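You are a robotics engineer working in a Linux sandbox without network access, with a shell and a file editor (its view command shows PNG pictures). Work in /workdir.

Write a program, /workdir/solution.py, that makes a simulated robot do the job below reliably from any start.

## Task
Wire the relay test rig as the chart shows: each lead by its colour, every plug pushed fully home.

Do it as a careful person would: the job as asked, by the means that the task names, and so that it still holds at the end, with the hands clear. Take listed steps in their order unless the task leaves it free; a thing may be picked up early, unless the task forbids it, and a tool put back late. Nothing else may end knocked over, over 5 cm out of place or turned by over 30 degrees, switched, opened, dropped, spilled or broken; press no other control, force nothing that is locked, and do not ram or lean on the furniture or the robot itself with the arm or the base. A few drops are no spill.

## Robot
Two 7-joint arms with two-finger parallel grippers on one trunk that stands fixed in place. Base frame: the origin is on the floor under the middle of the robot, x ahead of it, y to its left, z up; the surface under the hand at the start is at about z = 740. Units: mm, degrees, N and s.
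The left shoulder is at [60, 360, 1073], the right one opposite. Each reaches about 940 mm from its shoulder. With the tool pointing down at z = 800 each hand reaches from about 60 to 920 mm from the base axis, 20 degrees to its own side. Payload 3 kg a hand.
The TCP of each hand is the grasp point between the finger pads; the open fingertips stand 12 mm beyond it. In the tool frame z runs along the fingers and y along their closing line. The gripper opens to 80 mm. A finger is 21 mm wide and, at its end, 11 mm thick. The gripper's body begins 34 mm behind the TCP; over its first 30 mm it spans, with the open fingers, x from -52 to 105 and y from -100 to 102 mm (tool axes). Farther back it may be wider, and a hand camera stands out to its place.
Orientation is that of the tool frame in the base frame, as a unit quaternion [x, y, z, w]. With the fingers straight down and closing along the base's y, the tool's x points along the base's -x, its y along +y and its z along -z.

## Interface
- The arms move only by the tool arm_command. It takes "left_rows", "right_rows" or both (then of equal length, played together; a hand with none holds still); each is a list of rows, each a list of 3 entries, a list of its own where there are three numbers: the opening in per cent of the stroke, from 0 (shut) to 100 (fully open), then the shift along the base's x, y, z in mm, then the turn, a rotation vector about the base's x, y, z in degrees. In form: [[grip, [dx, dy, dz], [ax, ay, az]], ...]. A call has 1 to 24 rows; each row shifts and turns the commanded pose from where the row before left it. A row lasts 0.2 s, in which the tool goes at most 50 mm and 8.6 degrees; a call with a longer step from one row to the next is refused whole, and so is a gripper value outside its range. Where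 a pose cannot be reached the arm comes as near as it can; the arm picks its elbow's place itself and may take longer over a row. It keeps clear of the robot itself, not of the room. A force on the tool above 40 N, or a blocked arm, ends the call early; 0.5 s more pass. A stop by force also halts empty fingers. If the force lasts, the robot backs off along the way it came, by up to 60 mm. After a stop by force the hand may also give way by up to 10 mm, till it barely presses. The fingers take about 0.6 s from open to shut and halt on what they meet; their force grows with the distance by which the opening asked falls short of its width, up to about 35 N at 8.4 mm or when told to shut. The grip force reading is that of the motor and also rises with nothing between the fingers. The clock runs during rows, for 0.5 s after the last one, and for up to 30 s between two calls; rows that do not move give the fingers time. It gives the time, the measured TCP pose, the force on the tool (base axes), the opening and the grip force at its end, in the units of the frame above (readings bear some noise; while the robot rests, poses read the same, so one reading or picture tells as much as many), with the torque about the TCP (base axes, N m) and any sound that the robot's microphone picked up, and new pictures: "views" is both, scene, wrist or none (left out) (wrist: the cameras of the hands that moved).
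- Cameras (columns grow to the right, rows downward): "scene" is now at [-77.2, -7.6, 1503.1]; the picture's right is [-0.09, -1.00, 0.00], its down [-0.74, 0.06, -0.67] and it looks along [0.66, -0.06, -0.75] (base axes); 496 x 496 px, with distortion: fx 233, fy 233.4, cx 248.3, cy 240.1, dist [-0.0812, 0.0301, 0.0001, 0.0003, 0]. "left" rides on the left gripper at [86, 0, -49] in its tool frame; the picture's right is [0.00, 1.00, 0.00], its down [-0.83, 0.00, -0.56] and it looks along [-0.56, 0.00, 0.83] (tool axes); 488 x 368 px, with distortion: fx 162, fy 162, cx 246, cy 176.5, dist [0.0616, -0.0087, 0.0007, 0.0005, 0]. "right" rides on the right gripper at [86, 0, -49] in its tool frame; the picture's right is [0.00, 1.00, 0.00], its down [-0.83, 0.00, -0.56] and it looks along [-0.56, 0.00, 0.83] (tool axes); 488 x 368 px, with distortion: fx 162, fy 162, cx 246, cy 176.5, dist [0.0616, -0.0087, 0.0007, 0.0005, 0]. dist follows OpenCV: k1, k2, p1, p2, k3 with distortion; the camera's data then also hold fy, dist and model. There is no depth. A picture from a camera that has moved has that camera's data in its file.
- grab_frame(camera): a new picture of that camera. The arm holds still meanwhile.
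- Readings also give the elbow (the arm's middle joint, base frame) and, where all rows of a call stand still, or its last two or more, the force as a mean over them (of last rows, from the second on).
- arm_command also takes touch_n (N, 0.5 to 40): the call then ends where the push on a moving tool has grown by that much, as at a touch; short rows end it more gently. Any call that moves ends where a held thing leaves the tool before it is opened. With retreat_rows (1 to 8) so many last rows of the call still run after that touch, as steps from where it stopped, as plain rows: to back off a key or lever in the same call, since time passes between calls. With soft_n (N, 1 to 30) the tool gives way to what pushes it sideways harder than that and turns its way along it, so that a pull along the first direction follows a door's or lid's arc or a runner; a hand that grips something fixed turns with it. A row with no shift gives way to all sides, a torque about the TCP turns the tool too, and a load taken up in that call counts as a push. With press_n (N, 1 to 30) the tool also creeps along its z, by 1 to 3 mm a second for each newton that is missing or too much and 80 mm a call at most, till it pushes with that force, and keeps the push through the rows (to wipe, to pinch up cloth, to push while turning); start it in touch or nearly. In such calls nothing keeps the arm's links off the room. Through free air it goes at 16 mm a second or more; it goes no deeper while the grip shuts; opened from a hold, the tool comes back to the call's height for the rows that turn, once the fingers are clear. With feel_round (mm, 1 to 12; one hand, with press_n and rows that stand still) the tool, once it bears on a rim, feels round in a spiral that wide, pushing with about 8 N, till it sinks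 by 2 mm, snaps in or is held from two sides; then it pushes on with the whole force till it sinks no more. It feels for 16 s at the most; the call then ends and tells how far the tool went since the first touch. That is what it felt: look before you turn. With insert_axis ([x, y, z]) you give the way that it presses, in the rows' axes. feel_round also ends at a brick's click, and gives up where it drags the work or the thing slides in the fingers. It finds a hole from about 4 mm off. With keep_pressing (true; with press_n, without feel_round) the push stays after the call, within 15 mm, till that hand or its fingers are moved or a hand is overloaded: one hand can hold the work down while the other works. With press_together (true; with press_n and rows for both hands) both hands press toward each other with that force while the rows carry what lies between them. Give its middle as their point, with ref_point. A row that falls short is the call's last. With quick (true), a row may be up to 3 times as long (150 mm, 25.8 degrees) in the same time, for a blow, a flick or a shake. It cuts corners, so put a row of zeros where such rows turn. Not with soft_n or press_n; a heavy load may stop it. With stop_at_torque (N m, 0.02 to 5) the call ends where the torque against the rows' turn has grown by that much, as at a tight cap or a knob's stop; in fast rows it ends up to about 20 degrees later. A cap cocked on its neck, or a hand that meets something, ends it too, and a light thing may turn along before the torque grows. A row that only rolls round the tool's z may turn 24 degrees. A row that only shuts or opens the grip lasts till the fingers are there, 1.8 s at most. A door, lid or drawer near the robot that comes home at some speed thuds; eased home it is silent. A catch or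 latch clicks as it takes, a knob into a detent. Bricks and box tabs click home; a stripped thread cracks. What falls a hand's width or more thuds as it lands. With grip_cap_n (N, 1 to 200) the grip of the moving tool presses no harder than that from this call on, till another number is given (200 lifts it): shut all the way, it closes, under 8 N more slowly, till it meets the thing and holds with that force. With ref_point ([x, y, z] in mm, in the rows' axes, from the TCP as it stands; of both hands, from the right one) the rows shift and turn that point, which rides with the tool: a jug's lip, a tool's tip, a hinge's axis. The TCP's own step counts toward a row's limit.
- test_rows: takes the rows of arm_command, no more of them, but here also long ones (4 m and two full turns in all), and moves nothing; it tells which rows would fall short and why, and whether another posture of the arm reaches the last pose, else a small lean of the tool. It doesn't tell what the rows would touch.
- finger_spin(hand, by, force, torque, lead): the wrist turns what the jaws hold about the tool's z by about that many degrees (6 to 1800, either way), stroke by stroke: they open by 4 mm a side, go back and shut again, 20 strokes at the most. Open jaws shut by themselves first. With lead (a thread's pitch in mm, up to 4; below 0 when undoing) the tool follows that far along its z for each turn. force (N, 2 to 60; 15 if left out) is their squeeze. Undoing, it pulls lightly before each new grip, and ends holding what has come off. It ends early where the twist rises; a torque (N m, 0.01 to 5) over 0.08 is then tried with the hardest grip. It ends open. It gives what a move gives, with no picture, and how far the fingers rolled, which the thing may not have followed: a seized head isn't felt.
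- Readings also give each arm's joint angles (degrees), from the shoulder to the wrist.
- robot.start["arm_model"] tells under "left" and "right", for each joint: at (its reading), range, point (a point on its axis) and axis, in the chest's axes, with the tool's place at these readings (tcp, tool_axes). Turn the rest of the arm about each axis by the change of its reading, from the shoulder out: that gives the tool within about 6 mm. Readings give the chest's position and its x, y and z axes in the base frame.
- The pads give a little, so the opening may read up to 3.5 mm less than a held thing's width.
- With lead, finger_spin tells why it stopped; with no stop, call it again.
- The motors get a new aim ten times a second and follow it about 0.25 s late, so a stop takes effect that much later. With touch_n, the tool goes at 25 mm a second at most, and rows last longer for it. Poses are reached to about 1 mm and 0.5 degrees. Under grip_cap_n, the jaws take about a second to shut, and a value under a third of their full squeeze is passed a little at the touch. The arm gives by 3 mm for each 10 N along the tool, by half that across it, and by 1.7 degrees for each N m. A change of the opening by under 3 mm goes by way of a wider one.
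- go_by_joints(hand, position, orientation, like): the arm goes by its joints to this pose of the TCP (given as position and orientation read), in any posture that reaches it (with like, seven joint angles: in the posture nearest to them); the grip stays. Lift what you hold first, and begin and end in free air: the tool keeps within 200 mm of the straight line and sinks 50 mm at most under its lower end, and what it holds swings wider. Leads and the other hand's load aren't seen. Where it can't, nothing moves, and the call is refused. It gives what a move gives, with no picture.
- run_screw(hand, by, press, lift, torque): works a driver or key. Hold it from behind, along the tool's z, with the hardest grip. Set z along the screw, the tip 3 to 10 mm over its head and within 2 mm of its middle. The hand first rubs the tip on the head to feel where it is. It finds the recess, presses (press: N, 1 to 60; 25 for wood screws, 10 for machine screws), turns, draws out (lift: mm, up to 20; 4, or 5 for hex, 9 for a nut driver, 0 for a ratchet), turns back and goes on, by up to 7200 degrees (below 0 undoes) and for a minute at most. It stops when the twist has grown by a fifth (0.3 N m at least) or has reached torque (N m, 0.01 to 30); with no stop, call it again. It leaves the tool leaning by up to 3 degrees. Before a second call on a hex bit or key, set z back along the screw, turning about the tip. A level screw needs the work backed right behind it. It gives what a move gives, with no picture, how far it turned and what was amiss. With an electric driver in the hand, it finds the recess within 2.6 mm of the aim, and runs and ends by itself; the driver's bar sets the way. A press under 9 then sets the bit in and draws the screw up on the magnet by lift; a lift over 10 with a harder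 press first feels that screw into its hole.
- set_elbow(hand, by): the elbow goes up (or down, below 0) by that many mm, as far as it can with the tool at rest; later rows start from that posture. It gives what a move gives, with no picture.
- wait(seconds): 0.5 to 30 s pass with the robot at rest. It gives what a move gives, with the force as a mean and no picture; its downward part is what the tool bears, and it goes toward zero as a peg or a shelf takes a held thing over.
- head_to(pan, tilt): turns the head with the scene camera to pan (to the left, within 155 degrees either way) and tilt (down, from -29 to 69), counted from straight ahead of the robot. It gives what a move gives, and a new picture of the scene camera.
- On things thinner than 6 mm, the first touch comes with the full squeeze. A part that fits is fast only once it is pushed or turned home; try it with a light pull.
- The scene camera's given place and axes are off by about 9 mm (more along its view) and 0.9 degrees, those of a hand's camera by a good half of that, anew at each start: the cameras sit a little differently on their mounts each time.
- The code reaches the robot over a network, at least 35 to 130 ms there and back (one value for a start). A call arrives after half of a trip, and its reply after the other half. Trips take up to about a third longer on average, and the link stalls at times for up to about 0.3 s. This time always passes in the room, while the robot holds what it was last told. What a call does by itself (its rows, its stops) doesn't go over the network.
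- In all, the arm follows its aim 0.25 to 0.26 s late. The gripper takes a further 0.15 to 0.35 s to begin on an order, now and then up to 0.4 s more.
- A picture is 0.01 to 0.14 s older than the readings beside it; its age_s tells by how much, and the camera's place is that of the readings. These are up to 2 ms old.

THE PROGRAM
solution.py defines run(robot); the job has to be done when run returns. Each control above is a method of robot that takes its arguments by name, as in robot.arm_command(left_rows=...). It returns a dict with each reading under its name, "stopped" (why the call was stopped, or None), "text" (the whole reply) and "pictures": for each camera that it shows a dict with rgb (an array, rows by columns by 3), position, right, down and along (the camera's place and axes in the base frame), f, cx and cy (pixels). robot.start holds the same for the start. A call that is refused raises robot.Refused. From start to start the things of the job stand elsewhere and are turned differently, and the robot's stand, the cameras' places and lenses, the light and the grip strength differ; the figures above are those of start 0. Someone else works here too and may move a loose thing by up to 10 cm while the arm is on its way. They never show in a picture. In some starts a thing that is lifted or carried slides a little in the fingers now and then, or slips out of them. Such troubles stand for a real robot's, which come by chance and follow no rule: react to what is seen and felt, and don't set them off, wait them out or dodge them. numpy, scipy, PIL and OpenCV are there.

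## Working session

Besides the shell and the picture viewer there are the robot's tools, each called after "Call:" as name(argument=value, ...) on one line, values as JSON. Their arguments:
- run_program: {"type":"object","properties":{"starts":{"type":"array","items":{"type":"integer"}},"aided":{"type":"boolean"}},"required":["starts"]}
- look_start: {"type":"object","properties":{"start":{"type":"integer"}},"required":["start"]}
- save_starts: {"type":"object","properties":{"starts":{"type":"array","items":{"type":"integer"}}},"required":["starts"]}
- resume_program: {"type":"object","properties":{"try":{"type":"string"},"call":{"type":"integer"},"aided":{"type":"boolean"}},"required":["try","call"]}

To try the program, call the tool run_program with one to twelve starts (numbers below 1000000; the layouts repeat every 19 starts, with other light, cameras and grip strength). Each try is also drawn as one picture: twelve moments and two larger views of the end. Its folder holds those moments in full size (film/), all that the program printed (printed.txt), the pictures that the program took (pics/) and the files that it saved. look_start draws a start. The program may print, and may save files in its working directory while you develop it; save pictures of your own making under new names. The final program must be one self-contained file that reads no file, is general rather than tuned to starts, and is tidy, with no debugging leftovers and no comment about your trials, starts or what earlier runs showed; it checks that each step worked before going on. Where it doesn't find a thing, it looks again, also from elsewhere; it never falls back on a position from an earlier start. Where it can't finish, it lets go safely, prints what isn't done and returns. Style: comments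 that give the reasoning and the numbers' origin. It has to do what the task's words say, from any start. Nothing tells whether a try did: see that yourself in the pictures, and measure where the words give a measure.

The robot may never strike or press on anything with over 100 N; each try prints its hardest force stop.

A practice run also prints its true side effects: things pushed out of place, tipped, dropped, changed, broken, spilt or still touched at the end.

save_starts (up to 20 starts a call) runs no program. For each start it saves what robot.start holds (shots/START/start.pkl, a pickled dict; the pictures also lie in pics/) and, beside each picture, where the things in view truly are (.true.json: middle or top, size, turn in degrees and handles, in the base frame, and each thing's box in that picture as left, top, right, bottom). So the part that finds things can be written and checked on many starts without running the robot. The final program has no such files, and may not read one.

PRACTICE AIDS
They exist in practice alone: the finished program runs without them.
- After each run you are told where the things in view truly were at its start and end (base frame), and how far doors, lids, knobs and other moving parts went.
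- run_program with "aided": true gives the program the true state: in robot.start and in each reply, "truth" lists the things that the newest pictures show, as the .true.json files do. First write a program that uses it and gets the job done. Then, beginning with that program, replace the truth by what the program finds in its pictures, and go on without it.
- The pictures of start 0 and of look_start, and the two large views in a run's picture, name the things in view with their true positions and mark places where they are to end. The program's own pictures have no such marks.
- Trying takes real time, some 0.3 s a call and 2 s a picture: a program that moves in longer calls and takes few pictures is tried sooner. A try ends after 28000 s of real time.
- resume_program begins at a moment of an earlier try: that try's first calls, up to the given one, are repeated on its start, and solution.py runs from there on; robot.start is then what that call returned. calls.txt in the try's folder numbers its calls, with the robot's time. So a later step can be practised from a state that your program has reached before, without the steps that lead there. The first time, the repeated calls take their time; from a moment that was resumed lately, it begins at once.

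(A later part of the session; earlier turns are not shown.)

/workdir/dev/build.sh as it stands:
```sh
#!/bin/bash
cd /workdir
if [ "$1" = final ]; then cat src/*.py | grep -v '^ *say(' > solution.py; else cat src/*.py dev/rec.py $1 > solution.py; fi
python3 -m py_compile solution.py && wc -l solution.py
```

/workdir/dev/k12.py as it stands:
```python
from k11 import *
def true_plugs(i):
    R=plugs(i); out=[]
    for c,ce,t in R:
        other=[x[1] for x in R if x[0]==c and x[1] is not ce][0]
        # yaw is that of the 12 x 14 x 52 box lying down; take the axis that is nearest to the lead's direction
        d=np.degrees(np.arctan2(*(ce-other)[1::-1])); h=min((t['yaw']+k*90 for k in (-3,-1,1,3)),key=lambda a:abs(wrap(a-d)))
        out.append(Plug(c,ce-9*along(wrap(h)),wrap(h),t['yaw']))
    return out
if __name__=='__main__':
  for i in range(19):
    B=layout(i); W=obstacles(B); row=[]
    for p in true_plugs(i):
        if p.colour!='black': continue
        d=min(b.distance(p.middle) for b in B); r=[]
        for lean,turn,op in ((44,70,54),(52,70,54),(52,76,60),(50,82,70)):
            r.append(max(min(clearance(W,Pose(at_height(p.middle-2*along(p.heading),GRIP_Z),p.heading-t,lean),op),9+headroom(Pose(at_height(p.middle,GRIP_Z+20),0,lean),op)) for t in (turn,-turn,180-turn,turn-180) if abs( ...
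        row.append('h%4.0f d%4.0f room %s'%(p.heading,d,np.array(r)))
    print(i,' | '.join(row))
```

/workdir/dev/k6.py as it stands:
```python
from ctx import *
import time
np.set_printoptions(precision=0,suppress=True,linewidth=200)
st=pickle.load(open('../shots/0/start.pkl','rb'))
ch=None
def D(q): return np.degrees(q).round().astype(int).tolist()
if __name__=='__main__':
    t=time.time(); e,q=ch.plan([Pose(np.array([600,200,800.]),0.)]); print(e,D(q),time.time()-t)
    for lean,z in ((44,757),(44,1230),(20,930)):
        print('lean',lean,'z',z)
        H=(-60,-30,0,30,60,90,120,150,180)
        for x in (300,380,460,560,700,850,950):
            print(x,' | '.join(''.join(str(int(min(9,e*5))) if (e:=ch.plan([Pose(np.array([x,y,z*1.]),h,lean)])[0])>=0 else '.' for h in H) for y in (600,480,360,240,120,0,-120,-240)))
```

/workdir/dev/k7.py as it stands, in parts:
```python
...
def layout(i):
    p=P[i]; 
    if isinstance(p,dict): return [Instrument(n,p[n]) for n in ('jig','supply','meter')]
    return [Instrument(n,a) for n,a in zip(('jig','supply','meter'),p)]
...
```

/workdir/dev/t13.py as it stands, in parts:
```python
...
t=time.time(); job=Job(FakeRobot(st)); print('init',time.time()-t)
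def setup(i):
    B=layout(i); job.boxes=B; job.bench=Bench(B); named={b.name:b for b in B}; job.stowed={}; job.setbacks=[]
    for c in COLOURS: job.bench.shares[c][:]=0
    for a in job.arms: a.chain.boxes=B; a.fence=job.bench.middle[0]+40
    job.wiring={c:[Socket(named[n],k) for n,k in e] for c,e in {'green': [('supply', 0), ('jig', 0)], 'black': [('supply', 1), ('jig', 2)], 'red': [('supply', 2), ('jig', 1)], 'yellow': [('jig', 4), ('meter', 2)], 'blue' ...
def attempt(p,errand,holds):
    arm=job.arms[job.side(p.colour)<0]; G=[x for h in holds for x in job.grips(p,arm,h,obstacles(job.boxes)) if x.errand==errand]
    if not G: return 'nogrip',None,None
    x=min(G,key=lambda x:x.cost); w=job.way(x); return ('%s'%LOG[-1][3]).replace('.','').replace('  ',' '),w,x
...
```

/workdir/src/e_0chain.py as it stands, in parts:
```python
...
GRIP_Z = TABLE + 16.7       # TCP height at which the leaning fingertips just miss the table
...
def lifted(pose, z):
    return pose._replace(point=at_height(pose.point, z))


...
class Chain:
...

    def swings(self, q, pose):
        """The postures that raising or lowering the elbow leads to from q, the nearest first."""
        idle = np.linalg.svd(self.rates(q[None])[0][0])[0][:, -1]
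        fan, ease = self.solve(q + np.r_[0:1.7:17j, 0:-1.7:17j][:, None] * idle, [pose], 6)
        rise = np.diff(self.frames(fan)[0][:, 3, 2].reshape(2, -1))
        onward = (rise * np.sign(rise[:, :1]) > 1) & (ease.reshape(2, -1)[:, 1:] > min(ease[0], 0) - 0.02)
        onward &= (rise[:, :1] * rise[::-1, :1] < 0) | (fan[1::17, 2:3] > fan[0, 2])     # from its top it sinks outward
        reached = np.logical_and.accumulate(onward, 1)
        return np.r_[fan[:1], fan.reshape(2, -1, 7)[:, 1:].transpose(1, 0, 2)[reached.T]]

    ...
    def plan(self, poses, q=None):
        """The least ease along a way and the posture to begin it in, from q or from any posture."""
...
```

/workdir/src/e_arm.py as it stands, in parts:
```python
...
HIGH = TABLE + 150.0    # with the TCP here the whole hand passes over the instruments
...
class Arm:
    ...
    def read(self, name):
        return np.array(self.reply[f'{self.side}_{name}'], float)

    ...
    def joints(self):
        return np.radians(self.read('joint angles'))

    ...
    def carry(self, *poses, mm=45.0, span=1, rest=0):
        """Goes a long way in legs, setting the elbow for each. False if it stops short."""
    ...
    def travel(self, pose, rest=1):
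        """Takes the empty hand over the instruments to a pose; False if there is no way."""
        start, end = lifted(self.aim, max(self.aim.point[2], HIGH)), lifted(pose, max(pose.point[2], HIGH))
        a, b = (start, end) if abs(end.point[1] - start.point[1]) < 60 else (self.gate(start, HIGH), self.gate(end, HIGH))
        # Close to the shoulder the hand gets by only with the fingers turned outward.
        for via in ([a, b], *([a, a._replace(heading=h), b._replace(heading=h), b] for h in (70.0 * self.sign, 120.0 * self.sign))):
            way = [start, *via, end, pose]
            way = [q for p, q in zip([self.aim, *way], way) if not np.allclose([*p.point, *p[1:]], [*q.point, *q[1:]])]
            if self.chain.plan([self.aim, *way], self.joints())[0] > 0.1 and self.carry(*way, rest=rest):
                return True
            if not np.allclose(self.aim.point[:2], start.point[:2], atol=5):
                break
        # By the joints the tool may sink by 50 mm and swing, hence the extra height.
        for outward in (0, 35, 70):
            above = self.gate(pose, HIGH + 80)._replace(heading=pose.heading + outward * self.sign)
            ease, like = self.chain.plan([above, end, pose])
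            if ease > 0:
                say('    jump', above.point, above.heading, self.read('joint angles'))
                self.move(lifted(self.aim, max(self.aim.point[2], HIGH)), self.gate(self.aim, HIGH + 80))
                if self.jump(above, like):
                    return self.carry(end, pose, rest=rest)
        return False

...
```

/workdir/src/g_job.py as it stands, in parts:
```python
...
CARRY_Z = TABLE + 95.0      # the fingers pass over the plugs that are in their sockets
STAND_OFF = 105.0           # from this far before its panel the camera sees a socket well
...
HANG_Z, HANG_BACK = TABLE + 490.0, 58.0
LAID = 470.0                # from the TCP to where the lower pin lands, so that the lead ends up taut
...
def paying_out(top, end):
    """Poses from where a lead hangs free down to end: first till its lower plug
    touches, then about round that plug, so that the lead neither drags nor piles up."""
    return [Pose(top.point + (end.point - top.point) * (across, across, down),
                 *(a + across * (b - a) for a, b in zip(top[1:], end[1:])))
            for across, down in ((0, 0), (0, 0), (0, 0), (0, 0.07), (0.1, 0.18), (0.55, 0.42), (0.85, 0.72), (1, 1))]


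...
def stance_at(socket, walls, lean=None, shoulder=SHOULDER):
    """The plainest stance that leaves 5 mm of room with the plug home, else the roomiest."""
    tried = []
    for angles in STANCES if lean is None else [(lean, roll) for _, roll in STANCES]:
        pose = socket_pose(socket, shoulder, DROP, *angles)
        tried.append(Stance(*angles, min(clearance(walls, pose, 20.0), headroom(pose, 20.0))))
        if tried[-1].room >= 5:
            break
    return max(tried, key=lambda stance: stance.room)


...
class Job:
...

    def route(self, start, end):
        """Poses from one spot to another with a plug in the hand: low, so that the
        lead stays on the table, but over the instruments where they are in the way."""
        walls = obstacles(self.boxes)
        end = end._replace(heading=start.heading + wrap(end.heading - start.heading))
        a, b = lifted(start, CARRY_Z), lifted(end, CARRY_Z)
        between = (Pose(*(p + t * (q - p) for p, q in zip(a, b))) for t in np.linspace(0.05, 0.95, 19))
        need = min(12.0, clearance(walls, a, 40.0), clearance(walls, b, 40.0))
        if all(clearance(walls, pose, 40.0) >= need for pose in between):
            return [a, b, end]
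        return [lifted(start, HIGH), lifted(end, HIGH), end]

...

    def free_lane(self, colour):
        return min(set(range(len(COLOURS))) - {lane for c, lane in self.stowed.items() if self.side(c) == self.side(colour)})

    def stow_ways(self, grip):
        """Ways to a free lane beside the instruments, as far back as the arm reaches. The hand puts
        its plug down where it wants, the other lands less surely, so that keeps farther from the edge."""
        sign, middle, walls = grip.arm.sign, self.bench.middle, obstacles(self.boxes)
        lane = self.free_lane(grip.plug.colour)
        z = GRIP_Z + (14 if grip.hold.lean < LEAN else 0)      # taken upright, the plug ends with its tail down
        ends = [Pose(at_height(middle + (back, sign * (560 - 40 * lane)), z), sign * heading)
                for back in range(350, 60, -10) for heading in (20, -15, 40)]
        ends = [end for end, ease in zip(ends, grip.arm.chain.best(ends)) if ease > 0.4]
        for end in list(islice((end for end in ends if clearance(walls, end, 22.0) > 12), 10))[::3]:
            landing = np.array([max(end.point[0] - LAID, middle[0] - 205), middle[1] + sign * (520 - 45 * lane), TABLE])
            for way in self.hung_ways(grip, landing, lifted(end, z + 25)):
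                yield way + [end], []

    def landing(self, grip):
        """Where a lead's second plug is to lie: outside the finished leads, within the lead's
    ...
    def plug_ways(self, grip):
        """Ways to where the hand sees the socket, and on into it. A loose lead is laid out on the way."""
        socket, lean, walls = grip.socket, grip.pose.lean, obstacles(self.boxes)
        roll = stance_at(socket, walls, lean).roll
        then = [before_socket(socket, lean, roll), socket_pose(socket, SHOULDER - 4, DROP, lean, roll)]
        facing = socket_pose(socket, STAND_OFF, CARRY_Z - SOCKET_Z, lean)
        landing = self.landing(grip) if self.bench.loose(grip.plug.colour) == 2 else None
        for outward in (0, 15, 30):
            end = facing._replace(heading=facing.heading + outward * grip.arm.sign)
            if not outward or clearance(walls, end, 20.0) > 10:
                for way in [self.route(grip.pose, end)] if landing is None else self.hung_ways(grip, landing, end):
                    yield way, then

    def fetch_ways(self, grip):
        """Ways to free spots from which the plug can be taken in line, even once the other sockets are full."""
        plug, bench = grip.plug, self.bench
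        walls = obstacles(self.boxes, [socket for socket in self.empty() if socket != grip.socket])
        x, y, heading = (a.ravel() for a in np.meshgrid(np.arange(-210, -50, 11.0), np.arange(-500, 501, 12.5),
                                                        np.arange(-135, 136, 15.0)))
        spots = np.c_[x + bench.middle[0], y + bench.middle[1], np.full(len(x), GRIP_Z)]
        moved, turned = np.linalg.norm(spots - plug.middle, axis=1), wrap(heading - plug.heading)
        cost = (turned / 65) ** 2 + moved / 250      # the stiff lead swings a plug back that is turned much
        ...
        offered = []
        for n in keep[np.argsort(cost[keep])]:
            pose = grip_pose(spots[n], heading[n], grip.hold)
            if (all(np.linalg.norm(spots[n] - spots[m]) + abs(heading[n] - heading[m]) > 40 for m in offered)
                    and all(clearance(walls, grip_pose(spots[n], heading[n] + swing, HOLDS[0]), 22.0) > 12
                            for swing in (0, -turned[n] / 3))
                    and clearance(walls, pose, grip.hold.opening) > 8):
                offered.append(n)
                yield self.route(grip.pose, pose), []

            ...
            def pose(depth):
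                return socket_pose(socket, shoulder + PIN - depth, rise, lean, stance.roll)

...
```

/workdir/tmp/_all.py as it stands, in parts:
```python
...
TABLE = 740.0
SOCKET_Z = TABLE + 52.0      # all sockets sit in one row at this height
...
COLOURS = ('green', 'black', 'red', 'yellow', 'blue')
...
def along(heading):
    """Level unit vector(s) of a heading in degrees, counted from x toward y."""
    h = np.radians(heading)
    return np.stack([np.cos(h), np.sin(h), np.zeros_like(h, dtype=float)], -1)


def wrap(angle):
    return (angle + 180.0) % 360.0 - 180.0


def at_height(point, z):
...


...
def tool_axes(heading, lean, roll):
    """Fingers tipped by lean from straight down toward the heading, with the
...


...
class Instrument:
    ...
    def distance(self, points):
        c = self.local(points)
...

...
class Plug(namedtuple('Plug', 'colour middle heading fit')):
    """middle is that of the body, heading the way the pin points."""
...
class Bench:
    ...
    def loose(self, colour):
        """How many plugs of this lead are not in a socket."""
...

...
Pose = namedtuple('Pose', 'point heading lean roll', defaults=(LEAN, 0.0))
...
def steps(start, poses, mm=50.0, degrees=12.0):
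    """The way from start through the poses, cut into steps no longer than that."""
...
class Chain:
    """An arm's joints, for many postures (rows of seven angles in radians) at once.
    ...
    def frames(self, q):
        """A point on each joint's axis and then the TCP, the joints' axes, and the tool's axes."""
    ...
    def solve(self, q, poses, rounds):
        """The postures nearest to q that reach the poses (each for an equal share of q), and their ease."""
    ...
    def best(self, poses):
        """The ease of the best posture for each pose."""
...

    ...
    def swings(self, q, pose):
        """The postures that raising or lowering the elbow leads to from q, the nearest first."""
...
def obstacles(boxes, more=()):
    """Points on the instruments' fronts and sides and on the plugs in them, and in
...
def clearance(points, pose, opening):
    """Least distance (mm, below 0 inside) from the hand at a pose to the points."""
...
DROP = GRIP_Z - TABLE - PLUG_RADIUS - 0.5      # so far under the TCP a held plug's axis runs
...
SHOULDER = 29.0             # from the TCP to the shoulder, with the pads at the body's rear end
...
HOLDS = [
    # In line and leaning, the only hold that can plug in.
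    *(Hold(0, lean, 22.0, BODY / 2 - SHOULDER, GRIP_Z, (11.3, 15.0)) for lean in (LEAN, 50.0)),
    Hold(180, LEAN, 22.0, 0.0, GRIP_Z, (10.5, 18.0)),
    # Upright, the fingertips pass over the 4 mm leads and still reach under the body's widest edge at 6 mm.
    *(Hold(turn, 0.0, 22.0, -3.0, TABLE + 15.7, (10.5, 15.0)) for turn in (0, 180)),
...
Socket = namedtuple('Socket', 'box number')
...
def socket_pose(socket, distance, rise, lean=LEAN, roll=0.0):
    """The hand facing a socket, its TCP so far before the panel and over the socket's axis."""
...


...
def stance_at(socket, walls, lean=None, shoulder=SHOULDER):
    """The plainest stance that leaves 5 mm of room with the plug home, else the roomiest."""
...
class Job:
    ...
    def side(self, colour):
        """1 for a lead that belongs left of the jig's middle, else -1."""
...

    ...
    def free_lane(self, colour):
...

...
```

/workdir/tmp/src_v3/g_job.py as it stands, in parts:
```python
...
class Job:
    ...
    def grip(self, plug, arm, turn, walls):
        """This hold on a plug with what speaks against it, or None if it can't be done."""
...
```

```bash
cd /workdir/dev && cat > t14.py <<'EOF'
from t13 import *
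N='lim j4lo j4hi j2 j3 elz head bulge'.split()
def terms(ch,q):
    q=q.reshape(-1,7); points,axes,_=ch.frames(q); angles,elbow=np.degrees(q),points[:,3]
    bulge=points[:,5]-85*ch.sign*axes[:,5]
    room=np.min([bulge[:,2]-TABLE]+[box.distance(bulge) for box in ch.boxes],0)
    return np.array([(np.degrees(np.minimum(q-ch.low,ch.high-q)).min(1)-1)/15,(angles[:,3]-33)/20,(166-angles[:,3])/10,(angles[:,1]-8)/15,(angles[:,2]+20)/15,(elbow[:,2]-TABLE-220)/80,(np.linalg.norm(elbow[:,:2],axis=1)-200)/60,(room-72)/25])[:,0]
def explain(ch,poses,q=None):
    way,legs=steps(poses[0],poses[1:] or poses),[]
    if q is None:
        postures,ease=ch.solve(ch.guesses,poses[:1],16); postures=postures[ease>=min(ease.max(),0.3)]
    else: postures=ch.swings(q,poses[0])
    print('steps',len(way))
    while True:
        leg=ch.leg(postures,way); legs.append(leg)
        here=way[leg.count-1]; t=terms(ch,leg.last)
        print(' leg',len(postures),leg.count,'%.2f'%leg.ease,D(leg.first),'->',D(leg.last),here.point,round(here.heading),N[t.argmin()],'%.2f'%t.min(),'best %.2f'%ch.best([here])[0])
        way=way[leg.count:]
        if leg.ease<0 or not way: break
        postures=ch.swings(leg.last,here)
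def wayof(x,n=0):
    ways={'fetch':job.fetch_ways,'stow':job.stow_ways,'plug':job.plug_ways}[x.errand](x)
    way,then=list(islice(ways,n+1))[-1]
    return [x.pose,x.pose,*way,*then]
def stowall(i):
    setup(i); m=job.bench.middle; far={}; job.due=[]
    for k,c in enumerate(('red','blue','green','yellow','black')):
        s=job.side(c); p=Plug(c,at_height(m+(-210+25*k,s*(150+40*k)),746),s*(75+k*8.),1.2)
        txt,w,x=attempt(p,'stow',[HOLDS[0 if k%2 else 3]])
        if w: job.stowed[c]=job.free_lane(c); far[c]=Plug(c,at_height(w[-1].point+12*along(w[-1].heading),746),w[-1].heading,1.2)
    job.due=COLOURS
    return far
if __name__=='__main__':
    print(np.degrees(job.arms[0].chain.low),np.degrees(job.arms[0].chain.high))
    for i,c in ((13,'red'),(14,'blue'),(16,'blue'),(16,'yellow'),(0,'green')):
        far=stowall(i); txt,w,x=attempt(far[c],'plug',HOLDS[:2]); print(i,c,txt,x.pose); explain(x.arm.chain,wayof(x))
EOF
timeout 550 python3 t14.py
```

```text
init 12.917850494384766
[-164.  -99. -164.    6. -164.  -33. -209.] [164.  99. 164. 174. 164. 179. 119.]
13 red [3 3 3] Pose(point=array([920., 528., 757.]), heading=20.0, lean=44.0, roll=0.0)
steps 41
 leg 2 12 0.31 [-31, 93, 50, 39, -95, 26, -131] -> [-96, 13, 84, 120, -64, 29, -111] [ 684.  528. 1124.] 36 j2 0.34 best 1.00
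 leg 19 18 1.00 [-95, 47, 98, 119, -92, 58, -104] -> [-90, 25, 113, 134, -79, 55, -80] [ 601.  243. 1083.] 29 j2 1.12 best 1.00
 leg 23 11 1.00 [-84, 31, 110, 134, -84, 61, -80] -> [-13, 62, 50, 97, -118, 50, -73] [713.  32. 802.] 5 lim 2.39 best 1.00
14 blue [4] Pose(point=array([ 906., -541.,  757.]), heading=-20.0, lean=44.0, roll=0.0)
steps 39
 leg 6 18 0.38 [-38, 92, 55, 48, -106, 28, -126] -> [-111, 31, 111, 115, -70, 54, -114] [ 656. -541. 1230.] -40 j2 1.52 best 1.00
 leg 23 18 1.00 [-104, 41, 111, 114, -79, 63, -111] -> [-29, 54, 56, 115, -126, 41, -76] [663. -89. 835.] 7 lim 2.47 best 1.00
 leg 27 3 1.00 [-29, 54, 56, 115, -126, 41, -76] -> [-22, 66, 52, 96, -124, 37, -86] [742. -79. 802.] 7 lim 2.17 best 1.00
16 blue [-0 -1 -2 -1 -1 3] Pose(point=array([ 881., -586.,  757.]), heading=-20.0, lean=44.0, roll=0.0)
steps 40
 leg 6 13 0.41 [-45, 89, 53, 55, -106, 25, -125] -> [-151, 41, 127, 146, -78, 36, -115] [ 508. -586. 1129.] -36 lim 0.80 best 1.00
 leg 20 11 0.85 [-123, 80, 118, 145, -100, 77, -115] -> [-136, 82, 148, 156, -76, 93, -104] [ 373. -519. 1202.] -50 j4hi 1.00 best 1.00
 leg 15 1 0.64 [-136, 82, 148, 156, -76, 93, -104] -> [-135, 83, 147, 160, -77, 91, -104] [ 376. -500. 1181.] -47 j4hi 0.64 best 0.65
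 leg 14 1 0.29 [-135, 83, 147, 160, -77, 91, -104] -> [-135, 84, 146, 163, -78, 89, -103] [ 378. -481. 1159.] -44 j4hi 0.29 best 0.34
 leg 14 1 -0.04 [-117, 96, 144, 163, -86, 108, -100] -> [-115, 97, 142, 166, -86, 106, -99] [ 383. -438. 1135.] -38 j4hi -0.04 best -0.04
16 yellow [-2 -1 -0 3] Pose(point=array([ 881., -546.,  757.]), heading=-20.0, lean=44.0, roll=0.0)
steps 40
 leg 7 14 0.53 [-44, 87, 52, 59, -111, 27, -117] -> [-154, 52, 137, 152, -75, 48, -114] [ 467. -546. 1150.] -38 lim 0.59 best 1.00
 leg 19 10 0.68 [-123, 85, 127, 152, -96, 87, -111] -> [-127, 82, 151, 156, -75, 100, -98] [ 373. -479. 1202.] -50 lim 0.83 best 0.87
 leg 17 1 0.65 [-127, 82, 151, 156, -75, 100, -98] -> [-126, 83, 150, 160, -75, 98, -97] [ 375. -460. 1181.] -47 j4hi 0.65 best 0.69
 leg 17 1 0.37 [-115, 89, 148, 159, -80, 110, -94] -> [-114, 90, 146, 162, -81, 108, -93] [ 378. -441. 1159.] -44 j4hi 0.37 best 0.37
 leg 17 1 0.06 [-107, 95, 146, 162, -84, 116, -92] -> [-103, 95, 143, 165, -85, 112, -91] [ 382. -398. 1135.] -38 j4hi 0.06 best 0.07
 leg 7 1 -0.19 [-103, 95, 143, 165, -85, 112, -91] -> [-100, 93, 140, 168, -86, 109, -89] [ 387. -355. 1112.] -32 j4hi -0.19 best -0.18
0 green [-5 -5 -5 -5 -5 -5] Pose(point=array([911., 559., 757.]), heading=20.0, lean=50.0, roll=0.0)
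steps 42
 leg 1 10 -0.51 [-32, 91, 40, 40, -98, 16, -121] -> [-62, 10, 40, 122, -88, 10, -92] [ 673.  559. 1065.] 31 j2 0.10 best 1.00
```

```bash
cd /workdir/dev && cat > t15.py <<'EOF'
from t14 import *
for i in range(19):
    setup(i); row=[]
    for c in COLOURS:
        for s in job.wiring[c]:
            if s.box.name=='jig': continue
            stn=stance_at(s,obstacles(job.boxes)); own=job.arms[job.side(c)<0]; oth=job.arms[job.side(c)>0]
            P=[socket_pose(s,d,r,stn.lean,stn.roll) for d,r in ((25,DROP),(52,DROP),(77,DROP+20),(105,43))]
            f=lambda e:''.join('.' if x<0 else str(int(min(9,x*10))) for x in e)
            row.append('%s%d/%d %s %s'%(c[0],stn.lean,stn.roll,f(own.chain.best(P)),f(oth.chain.best(P))))
    print(i,job.bench.middle,' | '.join(row))
# ease against the wrist's distance
ch=job.arms[0].chain; ch.boxes=[]
rng=np.random.default_rng(1); P=[Pose(np.array([rng.uniform(300,520),rng.uniform(100,620),rng.uniform(760,1230)]),rng.uniform(-10,100),rng.choice([44.,50.])) for _ in range(600)]
e=ch.best(P)
for L in (180,200,220,240):
    d=np.array([np.linalg.norm(p.point-L*tool_axes(*p[1:])[:,2]-ch.points[0]) for p in P])
    print(L,[(lo,np.percentile(e[(d>=lo)&(d<lo+15)],[5,50,95]).round(1).tolist()) for lo in range(180,330,15) if ((d>=lo)&(d<lo+15)).sum()>3])
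print(ch.points)
EOF
timeout 550 python3 t15.py
```

```text
init 17.203449487686157
0 [581.  39.] g44/0 8787 9999 | b44/0 9999 9999 | r44/0 9999 9999 | y44/0 9998 9999 | b44/0 9999 9999
1 [650. -23.] g44/0 9999 9999 | b44/0 9999 9999 | r44/0 9999 9999 | y44/0 9999 6999 | b44/0 9999 9999
2 [675.  26.] g44/0 9999 ..89 | b50/-20 4343 .499 | r50/-25 3222 7999 | y44/0 9999 5999 | b44/0 9999 9999
3 [720. -26.] g44/0 9999 .799 | b44/0 9999 9999 | r44/0 9999 9999 | y44/0 9999 ...5 | b44/0 9999 .399
4 [578.  25.] g44/0 9999 9999 | b44/0 9999 9999 | r50/-10 9999 9999 | y44/0 9899 9999 | b44/0 9999 9999
5 [587.  27.] g44/0 9899 9999 | b44/0 9999 9999 | r44/0 9999 9999 | y44/0 9998 9999 | b44/0 9999 9999
6 [642. -36.] g44/0 9999 9999 | b44/0 9999 9999 | r44/0 9999 9999 | y44/0 9999 4999 | b44/0 9999 9999
7 [ 604. -131.] g44/0 9999 9999 | b44/0 9999 9999 | r44/0 9999 9999 | y44/0 9788 .... | b44/0 9899 ..79
8 [ 537. -114.] g44/0 9999 9999 | b44/0 9999 9999 | r44/0 9999 9999 | y44/0 5330 .599 | b44/0 764. 9999
9 [527. -32.] g44/0 9972 9999 | b44/0 9995 9999 | r44/0 9999 9999 | y44/0 9983 9999 | b50/10 8884 9999
10 [592.  81.] g44/0 9788 ..38 | b44/0 9899 7999 | r44/0 9999 9999 | y44/0 9999 9999 | b44/0 9999 9999
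11 [530. -16.] g44/0 9983 9999 | b44/0 9996 9999 | r50/-10 9997 9999 | y44/0 9983 9999 | b50/10 4464 9999
12 [575.  22.] g44/0 9997 9999 | b44/0 9999 9999 | r44/0 9999 9999 | y44/0 9999 9999 | b44/0 9999 9999
13 [730. -32.] g44/0 9999 6999 | b44/0 9999 9999 | r44/0 9999 9999 | y44/0 9999 ...0 | b44/0 9999 ..59
14 [766.  19.] g44/0 9999 .... | b44/0 9999 ..79 | r44/0 9999 3999 | y44/0 9999 .... | b44/0 9999 ..49
15 [589.  32.] g44/0 8677 8999 | b44/0 9788 9999 | r44/0 9999 9999 | y44/0 9999 9999 | b44/0 9999 9999
16 [531. -26.] g44/0 9996 9999 | b50/-15 6676 9999 | r50/-25 2345 9999 | y44/0 9870 9999 | b44/0 9993 9999
17 [ 540. -122.] g44/0 9999 9999 | b50/-10 9999 9999 | r50/-10 9999 9999 | y44/0 7563 ..23 | b44/0 6553 6999
18 [573.  24.] g44/0 8788 9999 | b44/0 9899 9999 | r44/0 9999 9999 | y44/0 9999 9999 | b50/30 9999 9999
180 [(195, [-1.0, -1.0, -0.9]), (210, [-1.0, -1.0, -0.7]), (225, [-1.0, -1.0, 0.2]), (240, [-1.0, -0.9, 0.4]), (255, [-0.8, -0.5, 0.3]), (270, [-0.8, -0.3, 0.5]), (285, [-1.0, -0.2, 0.6]), (300, [-0.1, 0.2, 1.0]), (315, [0.2, 0.6, 1.0])]
200 [(180, [-1.0, -1.0, -1.0]), (195, [-1.0, -1.0, -0.7]), (210, [-1.0, -1.0, 0.2]), (225, [-1.0, -1.0, 0.4]), (240, [-1.0, -0.5, 0.4]), (255, [-0.8, -0.5, 0.5]), (270, [-1.0, -0.3, 0.5]), (285, [-1.0, 0.1, 1.0]), (300, [0.0, 0.2, 1.0]), (315, [0.2, 0.5, 1.0])]
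220 [(180, [-1.0, -1.0, -0.8]), (195, [-1.0, -1.0, -0.0]), (210, [-1.0, -1.0, 0.4]), (225, [-1.0, -0.8, 0.4]), (240, [-1.0, -0.3, 0.5]), (255, [-0.7, -0.5, 0.5]), (270, [-1.0, -0.2, 1.0]), (285, [-0.9, 0.1, 1.0]), (300, [-0.0, 0.2, 1.0]), (315, [0.2, 0.5, 1.0])]
240 [(180, [-1.0, -1.0, 0.0]), (195, [-1.0, -1.0, 0.3]), (210, [-1.0, -0.4, 0.4]), (225, [-1.0, -0.5, 0.5]), (240, [-1.0, -0.5, 0.5]), (255, [-1.0, 0.2, 1.0]), (270, [-0.8, -0.2, 1.0]), (285, [-1.0, -0.0, 1.0]), (300, [0.0, 0.3, 1.0]), (315, [0.2, 0.4, 1.0])]
[[  60.  360. 1073.]
 [  60.  360. 1073.]
 [  29.  362. 1388.]
 [ 111.  353. 1396.]
 [ 484.  315. 1280.]
 [ 484.  315. 1280.]
 [ 572.  307. 1173.]
 [ 572.  307. 1073.]]
```

```bash
cd /workdir/dev && cat > t16.py <<'EOF'
from k6 import *
Chain.best_=Chain.best
Chain.best=lambda s,p: np.zeros(len(p))
ch=Chain(st,'left'); Chain.best=Chain.best_
T=range(-45,136,15); print(list(T))
for lean in (44.,50.):
  for z in (757,790,835,890,980,1070,1150,1230):
    print(lean,z,' '.join('%d:'%r+''.join('.' if x<0 else str(int(min(9,x*10))) for x in ch.best([Pose(np.array([60.+r,360,z]),t*1.,lean) for t in T])) for r in (260,290,320,350,380,410,440,470)))
EOF
timeout 550 python3 t16.py
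```

```text
[-45, -30, -15, 0, 15, 30, 45, 60, 75, 90, 105, 120, 135]
44.0 757 260:73......26999 290:95.....169999 320:950...2599999 350:941.246999999 380:941.389999999 410:943.499999999 440:9540699999999 470:9452799999999
44.0 790 260:60.......4999 290:83......38999 320:960....279999 350:993.113799999 380:9950668999999 410:9962799999999 440:9974999999999 470:9995999999999
44.0 835 260:2........1799 290:60.......6999 320:94......49999 350:972...0499999 380:9962225899999 410:9997779999999 440:9999999999999 470:9999999999999
44.0 890 260:.........1799 290:2........5999 320:6.......29999 350:932....179999 380:9833002699999 410:9988557999999 440:9999999999999 470:9999999999999
44.0 980 260:2........5999 290:3.......18999 320:4.......49999 350:411....189999 380:476...0699999 410:5996125999999 440:9998779999999 470:9999999999999
44.0 1070 260:........59999 290:.......189999 320:.......499999 350:......0799999 380:32...04999999 410:6422249999999 440:9977799999999 470:9999999999999
44.0 1150 260:......2899999 290:......4999999 320:1....16999999 350:4100149999999 380:8544589999999 410:9988999999999 440:9999999999999 470:9999999999999
44.0 1230 260:2210..2599999 290:4534324799999 320:7767667999999 350:9999999999999 380:9999999999999 410:9999999999999 440:9999999999999 470:9999999999999
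50.0 757 260:74......49999 290:74.....279999 320:82....1699999 350:50..025999999 380:4...179999999 410:4...299999999 440:5...399999999 470:5...499999999
50.0 790 260:71......06999 290:94......49999 320:96.....389999 350:980..03799999 380:970.347999999 410:970.499999999 440:972.599999999 470:973.699999999
50.0 835 260:3........4999 290:70......18999 320:93.....059999 350:970...0499999 380:994.014999999 410:9950559999999 440:9972899999999 470:9984999999999
50.0 890 260:1........3999 290:5........7999 320:82......39999 350:96.....189999 380:9931..1699999 410:9975446999999 440:9998989999999 470:9999999999999
50.0 980 260:1........6999 290:5.......19999 320:6.......59999 350:751....099999 380:796....599999 410:7992004999999 440:9998569999999 470:9999999999999
50.0 1070 260:........69999 290:........89999 320:.1.....299999 350:.5.....699999 380:16....2999999 410:5711027999999 440:9877679999999 470:9999999999999
50.0 1150 260:......0799999 290:......2999999 320:......4999999 350:2....16999999 380:6310149999999 410:8655689999999 440:9999999999999 470:9999999999999
50.0 1230 260:......1599999 290:2101224899999 320:5433557999999 350:7766889999999 380:9999999999999 410:9999999999999 440:9999999999999 470:9999999999999
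```

```bash
cd /workdir/dev && cat > t16.py <<'EOF'
from k6 import *
Chain.best_=Chain.best
Chain.best=lambda s,p: np.zeros(len(p))
ch=Chain(st,'left'); Chain.best=Chain.best_
N='lim j4lo j4hi j2 j3 elz head bulge'.split()
def terms(ch,q):
    q=q.reshape(-1,7); points,axes,_=ch.frames(q); angles,elbow=np.degrees(q),points[:,3]
    bulge=points[:,5]-85*ch.sign*axes[:,5]
    room=np.min([bulge[:,2]-TABLE]+[box.distance(bulge) for box in ch.boxes],0)
    return np.array([(np.degrees(np.minimum(q-ch.low,ch.high-q)).min(1)-1)/15,(angles[:,3]-33)/20,(166-angles[:,3])/10,(angles[:,1]-8)/15,(angles[:,2]+20)/15,(elbow[:,2]-TABLE-220)/80,(np.linalg.norm(elbow[:,:2],axis=1)-200)/60,(room-72)/25])[:,0]
for p in (Pose(np.array([911,559,757.]),20.,50.),Pose(np.array([911,559,757.]),20.,44.),Pose(np.array([530,360,757.]),0.,50.),Pose(np.array([530,360,757.]),0.,44.),Pose(np.array([700,360,757.]),0.,50.)):
    q,e=ch.solve(ch.guesses,[p],16); print(p)
    for n in np.argsort(-e)[:4]:
        t=terms(ch,q[n]); print('  ',D(q[n]),'%.2f'%e[n],N[t.argmin()],np.round(t*10))
q=np.radians([[-32,91,40,40,-98,16,-121]]); q,e=ch.solve(q,[Pose(np.array([911,559,757.]),20.,50.)],8)
for p in steps(Pose(np.array([911,559,757.]),20.,50.),[Pose(np.array([911,559,787.]),20.,50.),Pose(np.array([845,559,911.]),23.,50.),Pose(np.array([712,559,1044.]),29.,50.)]):
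    q,e=ch.solve(q,[p],3); t=terms(ch,q[0]); print(p.point,D(q[0]),'%.2f'%e[0],N[t.argmin()],'%.2f'%t.min())
EOF
timeout 550 python3 t16.py
```

```text
Pose(point=array([911., 559., 757.]), heading=20.0, lean=50.0, roll=0.0)
   [-32, 91, 40, 40, -98, 16, -121] -0.49 bulge [  5.   3. 126.  55.  40.   5.  66.  -5.]
   [-33, 92, 43, 40, -101, 17, -121] -0.50 bulge [  4.   3. 126.  56.  42.   5.  67.  -5.]
   [-33, 92, 44, 40, -102, 18, -121] -0.50 bulge [  4.   4. 126.  56.  43.   5.  67.  -5.]
   [-36, 95, 53, 41, -110, 21, -122] -0.52 bulge [  2.   4. 125.  58.  48.   5.  67.  -5.]
Pose(point=array([911., 559., 757.]), heading=20.0, lean=44.0, roll=0.0)
   [-33, 91, 46, 41, -90, 23, -132] 0.36 bulge [  4.   4. 125.  56.  44.   6.  67.   4.]
   [-34, 92, 48, 41, -93, 24, -132] 0.36 bulge [  4.   4. 125.  56.  45.   6.  67.   4.]
   [-35, 93, 52, 42, -97, 25, -132] 0.30 lim [  3.   4. 124.  57.  48.   5.  67.   4.]
   [-36, 95, 56, 42, -101, 27, -133] 0.21 lim [  2.   4. 124.  58.  51.   5.  67.   4.]
Pose(point=array([530., 360., 757.]), heading=0.0, lean=50.0, roll=0.0)
   [-71, 53, 54, 144, -164, 43, -55] -1.00 lim [-1. 55. 22. 30. 49. 33. 74. 26.]
   [-99, 92, 57, 146, -164, 51, -104] -1.00 lim [-1. 57. 20. 56. 52.  7. 81.  2.]
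   [-89, 76, 58, 145, -164, 47, -84] -1.00 lim [-1. 56. 21. 45. 52. 19. 82. 10.]
   [-147, 99, 47, 154, -139, 68, 119] -1.00 lim [-1. 60. 12. 61. 44.  1. 66. 12.]
Pose(point=array([530., 360., 757.]), heading=0.0, lean=44.0, roll=0.0)
   [-90, 78, 60, 145, -159, 48, -93] 0.26 lim [ 3. 56. 21. 46. 53. 18. 82. 13.]
   [-89, 77, 60, 145, -159, 47, -93] 0.26 lim [ 3. 56. 21. 46. 53. 18. 82. 13.]
   [-89, 76, 60, 145, -159, 47, -92] 0.25 lim [ 3. 56. 21. 46. 53. 18. 82. 13.]
   [-89, 76, 60, 145, -159, 47, -92] 0.25 lim [ 3. 56. 21. 46. 53. 18. 82. 13.]
Pose(point=array([700., 360., 757.]), heading=0.0, lean=50.0, roll=0.0)
   [-66, 78, 60, 114, -155, 37, -88] 0.51 lim [ 5. 40. 52. 47. 53. 17. 79.  6.]
   [-66, 78, 60, 114, -155, 37, -88] 0.51 lim [ 5. 40. 52. 47. 53. 17. 78.  6.]
   [-67, 80, 61, 114, -155, 38, -90] 0.50 bulge [ 5. 41. 52. 48. 54. 16. 79.  5.]
   [-62, 72, 57, 113, -156, 34, -81] 0.49 lim [ 5. 40. 53. 43. 51. 21. 77. 10.]
[911. 559. 787.] [-34, 85, 39, 47, -99, 17, -117] 0.71 j4lo 0.71
[889. 559. 828.] [-38, 72, 35, 63, -104, 18, -105] 1.00 j4lo 1.48
[867. 559. 870.] [-41, 63, 35, 74, -105, 19, -99] 1.00 j4lo 2.03
[845. 559. 911.] [-44, 55, 36, 82, -104, 20, -97] 1.00 j4lo 2.47
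[812. 559. 944.] [-48, 46, 37, 92, -104, 20, -92] 1.00 j2 2.51
[778. 559. 978.] [-52, 37, 38, 100, -103, 19, -90] 1.00 j2 1.94
[ 745.  559. 1011.] [-56, 28, 40, 108, -99, 17, -89] 1.00 j2 1.36
[ 712.  559. 1044.] [-60, 19, 41, 115, -93, 15, -91] 0.75 j2 0.75
```

```bash
cd /workdir/dev && cat > t16.py <<'EOF'
from k7 import *
W={'green': [('supply', 0), ('jig', 0)], 'black': [('supply', 1), ('jig', 2)], 'red': [('supply', 2), ('jig', 1)], 'yellow': [('jig', 4), ('meter', 2)], 'blue': [('jig', 5), ('meter', 1)]}
for i in range(19):
    B=layout(i); nm={b.name:b for b in B}; S=[(c,Socket(nm[n],k)) for c,e in W.items() for n,k in e]; row=[]
    for c,s in S:
        a=stance_at(s,obstacles(B)); b=stance_at(s,obstacles(B,[t for _,t in S if t!=s]))
        b44=clearance(obstacles(B,[t for _,t in S if t!=s]),socket_pose(s,SHOULDER,DROP),20.)
        if a.lean>44 or b.lean>44: row.append('%s%s%d %d/%d:%.0f>%d/%d:%.1f(%.1f)'%(c[0],s.box.name[0],s.number,*a,*b,b44))
    print(i,*row,sep=' | ')
EOF
timeout 550 python3 t16.py
```

```text
0 | gj0 50/25:8>50/15:-1.2(-5.2) | bj2 44/0:13>50/10:8.0(4.2) | rj1 50/15:11>50/0:-0.2(-4.2) | yj4 44/0:12>50/-10:8.0(4.2) | bj5 44/0:9>50/10:8.0(4.2)
1 | gj0 44/0:13>50/-10:8.0(4.2) | bj2 44/0:13>50/10:8.0(4.2) | yj4 50/-20:10>50/-15:3.4(-5.7) | bj5 50/-30:7>50/-20:-2.1(-9.6)
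2 | gj0 44/0:13>50/-10:8.0(4.2) | bs1 50/-20:9>50/-15:0.3(-11.2) | bj2 44/0:13>50/10:8.0(4.2) | rs2 50/-25:3>50/-20:-1.6(-16.3) | yj4 44/0:13>50/-10:8.0(4.2) | bj5 44/0:13>50/10:8.0(4.2)
3 | gj0 44/0:13>50/-10:8.0(4.2) | bj2 44/0:13>50/10:8.0(4.2) | yj4 44/0:13>50/-10:8.0(4.2) | bj5 44/0:13>50/10:8.0(4.2)
4 | gj0 44/0:13>50/-10:8.0(4.2) | bj2 44/0:13>50/10:8.0(4.2) | rs2 50/-10:13>50/-10:2.3(2.2) | yj4 44/0:13>50/-10:8.0(4.2) | bj5 44/0:13>50/10:8.0(4.2)
5 | bj2 44/0:13>50/10:8.0(4.2) | yj4 44/0:13>50/-10:8.0(4.2) | bj5 44/0:13>50/10:8.0(4.2)
6 | gj0 44/0:13>50/-10:8.0(4.2) | bj2 44/0:13>50/10:8.0(4.2) | yj4 50/-20:8>50/-15:3.5(-9.5) | bj5 50/-30:-0>50/-25:-4.7(-19.0)
7 | gj0 50/20:9>50/15:-1.2(-6.3) | bj2 44/0:13>50/10:8.0(4.2) | rj1 50/10:7>50/0:2.2(-0.2) | yj4 44/0:13>50/-10:8.0(4.2) | bj5 44/0:13>50/10:8.0(4.2)
8 | gj0 50/20:5>50/0:0.3(-3.4) | bj2 44/0:13>50/10:8.0(4.2) | rj1 50/10:5>50/0:1.1(-2.6) | yj4 44/0:13>50/-10:8.0(4.2) | bj5 44/0:13>50/10:8.0(4.2)
9 | gj0 44/0:13>50/-10:8.0(4.2) | bj2 44/0:13>50/10:8.0(4.2) | yj4 44/0:13>50/-10:8.0(4.2) | bj5 44/0:13>50/10:8.0(4.2) | bm1 50/10:13>50/10:2.3(-0.3)
10 | bj2 44/0:13>50/10:8.0(4.2) | yj4 50/0:7>50/-10:8.0(2.2) | bj5 50/-15:7>50/0:2.8(-0.6)
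11 | gj0 44/0:13>50/-10:8.0(4.2) | bj2 44/0:13>50/10:8.0(4.2) | rs2 50/-10:13>44/0:2.4(2.4) | yj4 44/0:13>50/-10:8.0(4.2) | bj5 44/0:13>50/10:8.0(4.2) | bm1 50/10:12>50/10:2.3(-1.8)
12 | gj0 44/0:13>50/-10:8.0(4.2) | bj2 44/0:13>50/10:8.0(4.2) | yj4 44/0:13>50/-10:8.0(4.2) | bj5 44/0:13>50/10:8.0(4.2)
13 | gj0 44/0:13>50/-10:4.7(4.2) | bj2 44/0:13>50/10:8.0(4.2) | yj4 44/0:6>50/-10:8.0(4.2) | bj5 50/0:7>50/10:6.0(2.1)
14 | gj0 44/0:13>50/-10:8.0(4.2) | bj2 44/0:13>50/10:8.0(4.2) | yj4 44/0:13>50/-10:8.0(4.2) | bj5 44/0:13>50/10:8.0(4.2)
15 | gj0 50/30:6>50/25:-3.3(-11.5) | bj2 44/0:13>50/10:8.0(4.2) | rj1 50/10:5>50/10:-0.7(-4.0) | yj4 44/0:13>50/-10:8.0(4.2) | bj5 44/0:13>50/10:8.0(4.2)
16 | gj0 44/0:13>50/-10:8.0(4.2) | bs1 50/-15:5>50/-10:1.6(-4.3) | bj2 44/0:13>50/10:8.0(4.2) | rs2 50/-25:2>50/-20:-1.9(-17.0) | yj4 44/0:13>50/-10:8.0(4.2) | bj5 44/0:13>50/10:8.0(4.2)
17 | gj0 44/0:13>50/-10:8.0(4.2) | bs1 50/-10:12>50/-10:2.3(-0.3) | bj2 44/0:13>50/10:8.0(4.2) | rs2 50/-10:7>50/-10:2.3(-0.3) | yj4 44/0:13>50/-10:8.0(4.2) | bj5 44/0:13>50/10:8.0(4.2)
18 | gj0 44/0:13>50/-10:8.0(4.2) | bj2 44/0:13>50/10:8.0(4.2) | yj4 44/0:13>50/-10:8.0(4.2) | bj5 44/0:13>50/10:8.0(4.2) | bm1 50/30:3>50/30:-2.6(-24.3)
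```

```bash
cd /workdir && python3 - <<'EOF'
import re
p='src/e_0chain.py'; s=open(p).read()
s=s.replace('''    def swings(self, q, pose):''','''    def turned_out(self, poses):
        """The way through the poses in short steps, the fingers turned outward where it runs close to
        the shoulder. The wrist then keeps its distance: that takes no turn at 440 mm, 100 degrees at 260."""
        way = steps(poses[0], poses[1:], 40.0, 8.0)
        away, heading = np.array([pose.point[:2] for pose in way]) - self.points[0, :2], np.array([pose.heading for pose in way])
        least = 100 * np.sqrt(np.maximum(440 - np.linalg.norm(away, axis=1), 0) / 180)
        more = (least > 0) * (least - self.sign * (heading - np.degrees(np.arctan2(away[:, 1], away[:, 0]))))
        number = np.arange(len(way))
        more = np.maximum((more - 8.0 * np.abs(number - number[:, None])).max(1), 0)
        return [pose._replace(heading=pose.heading + self.sign * turn) for pose, turn in zip(way, more)]

    def swings(self, q, pose):''')
open(p,'w').write(s)

p='src/e_arm.py'; s=open(p).read()
old=s[s.index("        # Close to the shoulder the hand gets by only"):s.index("        # By the joints the tool may sink")]
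new='''        way = [start, a, b, end]
        way = [start] + [q for p, q in zip(way, way[1:]) if not np.allclose([*p.point, *p[1:]], [*q.point, *q[1:]])]
        way = self.chain.turned_out([start, *way]) + [end, pose]
        if self.chain.plan([self.aim, *way], self.joints())[0] > 0.1 and self.carry(*way, rest=rest):
            return True
'''
s=s.replace(old,new)
open(p,'w').write(s)

p='src/g_job.py'; s=open(p).read()
s=s.replace("leaves 5 mm of room with the plug home","leaves 4 mm of room with the plug home").replace("if tried[-1].room >= 5:","if tried[-1].room >= 4:")
old=s[s.index("    def route(self"):s.index("    def free_lane")]
new='''    def routes(self, arm, start, end):
        """Ways from one spot to over another with a plug in the hand: low, so that the
        lead stays on the table, or over the instruments where they are in the way."""
        walls = obstacles(self.boxes)
        end = end._replace(heading=start.heading + wrap(end.heading - start.heading))
        need = min(12.0, *(clearance(walls, lifted(pose, CARRY_Z), 40.0) for pose in (start, end)))
        for z in (CARRY_Z, HIGH):
            way = arm.chain.turned_out([lifted(start, GRIP_Z + 30), lifted(start, z), lifted(end, z), lifted(end, CARRY_Z)])
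            if z == HIGH or all(clearance(walls, pose, 40.0) >= need for pose in way if pose.point[2] > z - 1):
                yield way

    def hung_ways(self, grip, landing, end):
        """Ways that lift a loose lead clear of the others and lay it out from landing to end."""
        start, sign = lifted(grip.pose, GRIP_Z + 30), grip.arm.sign
        # What the lead drags along stays well inside the bench's front edge.
        top = Pose(np.array([self.bench.middle[0] - 110, start.point[1], HANG_Z]), max(sign * start.heading, 40) * sign, start.lean)
        for heading in sign * np.array([50.0, 90.0]):
            over = Pose(at_height(landing + HANG_BACK * along(heading), HANG_Z), heading, start.lean)
            yield grip.arm.chain.turned_out(paying_out(top, start)[::-1] + paying_out(over, end))

'''
s=s.replace(old,new)
old=s[s.index("        ends = [end for end, ease in zip(ends, grip.arm.chain.best(ends))"):s.index("        for end in list(islice(")]
new='''        lean = stance_at(grip.socket, walls).lean      # it has to be taken up again with the lean for its socket
        eases = grip.arm.chain.best([lifted(end, GRIP_Z)._replace(lean=lean) for end in ends])
        ends = [end for end, ease in zip(ends, eases) if ease > 0.35]
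'''
s=s.replace(old,new)
old=s[s.index("        facing = socket_pose(socket, STAND_OFF"):s.index("    def fetch_ways")]
new='''        facing = socket_pose(socket, STAND_OFF, CARRY_Z - SOCKET_Z, lean)
        if self.bench.loose(grip.plug.colour) == 2:
            ways = self.hung_ways(grip, self.landing(grip), facing)
        else:
            ways = self.routes(grip.arm, grip.pose, facing)
        for way in ways:
            yield way, then

'''
s=s.replace(old,new)
s=s.replace("                yield self.route(grip.pose, pose), []","                way = next(self.routes(grip.arm, grip.pose, pose))\n                yield way + [pose._replace(heading=way[-1].heading + wrap(pose.heading - way[-1].heading))], []")
open(p,'w').write(s)
EOF
cd dev; timeout 580 python3 t13.py 16 8 9 17 11 0 2 13 14 7 15
```

```text
init 15.81718111038208
16 [531. -26.] stow [8]x350 h20 [4]x350 h-20 [7]x350 h20 [6]x350 h-20 [10]x350 h20
     bla[8] [6] [6] yel[4] nogrip!! [5] gre[4] nogrip!! [6] blu[4] nogrip!! [5] red[6] [3 3] [7] 9s
8 [ 537. -114.] stow [8]x350 h20 [7]x340 h-20 [10]x350 h20 [4]x350 h-20 [10]x350 h20
     bla[8] [7] [9] yel[4 4] [3 3] [3 3] gre[7] [3 3] [7] blu[4] [4] [4] red[6] [5] [10] 11s
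9 [527. -32.] stow [7]x350 h20 [4]x350 h-20 [7]x350 h20 [6]x350 h-20 nogrip!!
     yel[4] nogrip!! [6] gre[5] [-0 -0]!! [6] blu[4] [-4 -4]!! [6] red[6] [3 3] [7] 7s
17 [ 540. -122.] stow [9]x350 h20 [8]x330 h-20 [10]x350 h20 [6]x340 h-20 [10]x350 h20
     bla[9] [8] [10] yel[4 4] [3 3] [5] gre[8] [3 3] [9] blu[4] [3 3] [6] red[8] [6] [10] 11s
11 [530. -16.] stow [7]x350 h20 [4]x350 h-20 [8]x350 h20 [7]x350 h-20 nogrip!!
     yel[4] nogrip!! [5] gre[4] nogrip!! [5] blu[4] nogrip!! [5] red[5] [2 2] [7] 7s
0 [581.  39.] stow [8]x310 h40 [4]x330 h-20 [8]x320 h40 [5]x340 h-20 nogrip!!
     yel[4] [4] [8] gre[3 3] [4] [8] blu[4] [3 3] [7] red[4 4] [3 3] [8] 8s
2 [675.  26.] stow [8]x220 h20 [4 4]x240 h-20 [8]x240 h20 [4 4]x250 h-20 [8]x240 h20
     bla[4] [4] [4] yel[3 3] [10] [10] gre[4 4] [10] [10] blu[3 3] [10] [10] red[4 4] [5] [5] 9s
13 [730. -32.] stow [8]x180 h20 [8]x160 h-40 [7]x190 h20 [3 4]x180 h-20 nogrip!!
     yel[4 4] [10] [10] gre[4] [10] [10] blu[4 4] [10] [10] red[4] [10] [10] 6s
14 [766.  19.] stow [9]x130 h20 [3 3]x150 h-20 [8]x150 h20 [4]x150 h-20 nogrip!!
     yel[4] [10] [10] gre[3 3] [10] [10] blu[3 3] [10] [10] red[4 4] [10] [10] 7s
7 [ 604. -131.] stow [6]x320 h40 [9]x260 h-20 [6]x320 h40 [4]x280 h-20 nogrip!!
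     yel[4 4] [7] [9] grenogrip!! blu[4] [8] [8] red[5] [8] [10] 5s
15 [589.  32.] stow [9]x300 h40 [3 3]x330 h-20 [9]x310 h40 [5]x330 h-20 nogrip!!
     yel[4] [5] [9] gre[4] [4 4] [8] blu[3 3] [4] [10] red[3 3] [3 3] [8] 7s
```

```bash
cd /workdir && python3 - <<'EOF'
p='src/g_job.py'; s=open(p).read()
old=s[s.index("        lean = stance_at(grip.socket, walls).lean      # it has"):s.index("            landing = np.array([max(end.point[0] - LAID")]
new='''        lean = stance_at(grip.socket, walls).lean      # it has to be taken up again with the lean for its socket
        again = [lifted(end, GRIP_Z)._replace(lean=lean) for end in ends]
        ends = (end for end, pose, ease in zip(ends, again, grip.arm.chain.best(again))
                if ease > 0.35 and clearance(walls, pose, 22.0) > 15)
        for end in islice(ends, 0, 10, 3):
'''
s=s.replace(old,new)
open(p,'w').write(s)
EOF
cd dev; timeout 580 python3 t13.py 7 0 15 1 6 ; ./build.sh
```

```text
init 13.793047189712524
7 [ 604. -131.] stow [6]x320 h40 [9]x260 h-20 [10]x300 h20 [4]x280 h-20 nogrip!!
     yel[4 4] [7] [9] gre[5] [7] [10] blu[4] [8] [8] red[5] [8] [10] 7s
0 [581.  39.] stow [8]x310 h40 [4]x330 h-20 [10]x280 h20 [5]x340 h-20 nogrip!!
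     yel[4] [4] [8] gre[4] [4] [8] blu[4] [3 3] [7] red[4 4] [3 3] [8] 7s
15 [589.  32.] stow [9]x300 h40 [3 3]x330 h-20 [10]x270 h20 [5]x330 h-20 nogrip!!
     yel[4] [5] [9] gre[4] [4 4] [8] blu[3 3] [4] [10] red[3 3] [3 3] [8] 8s
1 [650. -23.] stow [7]x260 h20 [8]x240 h-40 [7]x270 h20 [7]x220 h-20 nogrip!!
     yel[4] [8] [10] gre[4 4] [8] [10] blu[4] [9] [10] red[4] [8] [10] 7s
6 [642. -36.] stow [8]x270 h20 [7]x250 h-40 [8]x280 h20 nogrip!! nogrip!!
     gre[4 4] [8] [10] blu[4 4] [9] [10] red[4] [8] [10] 5s
1628 solution.py
```

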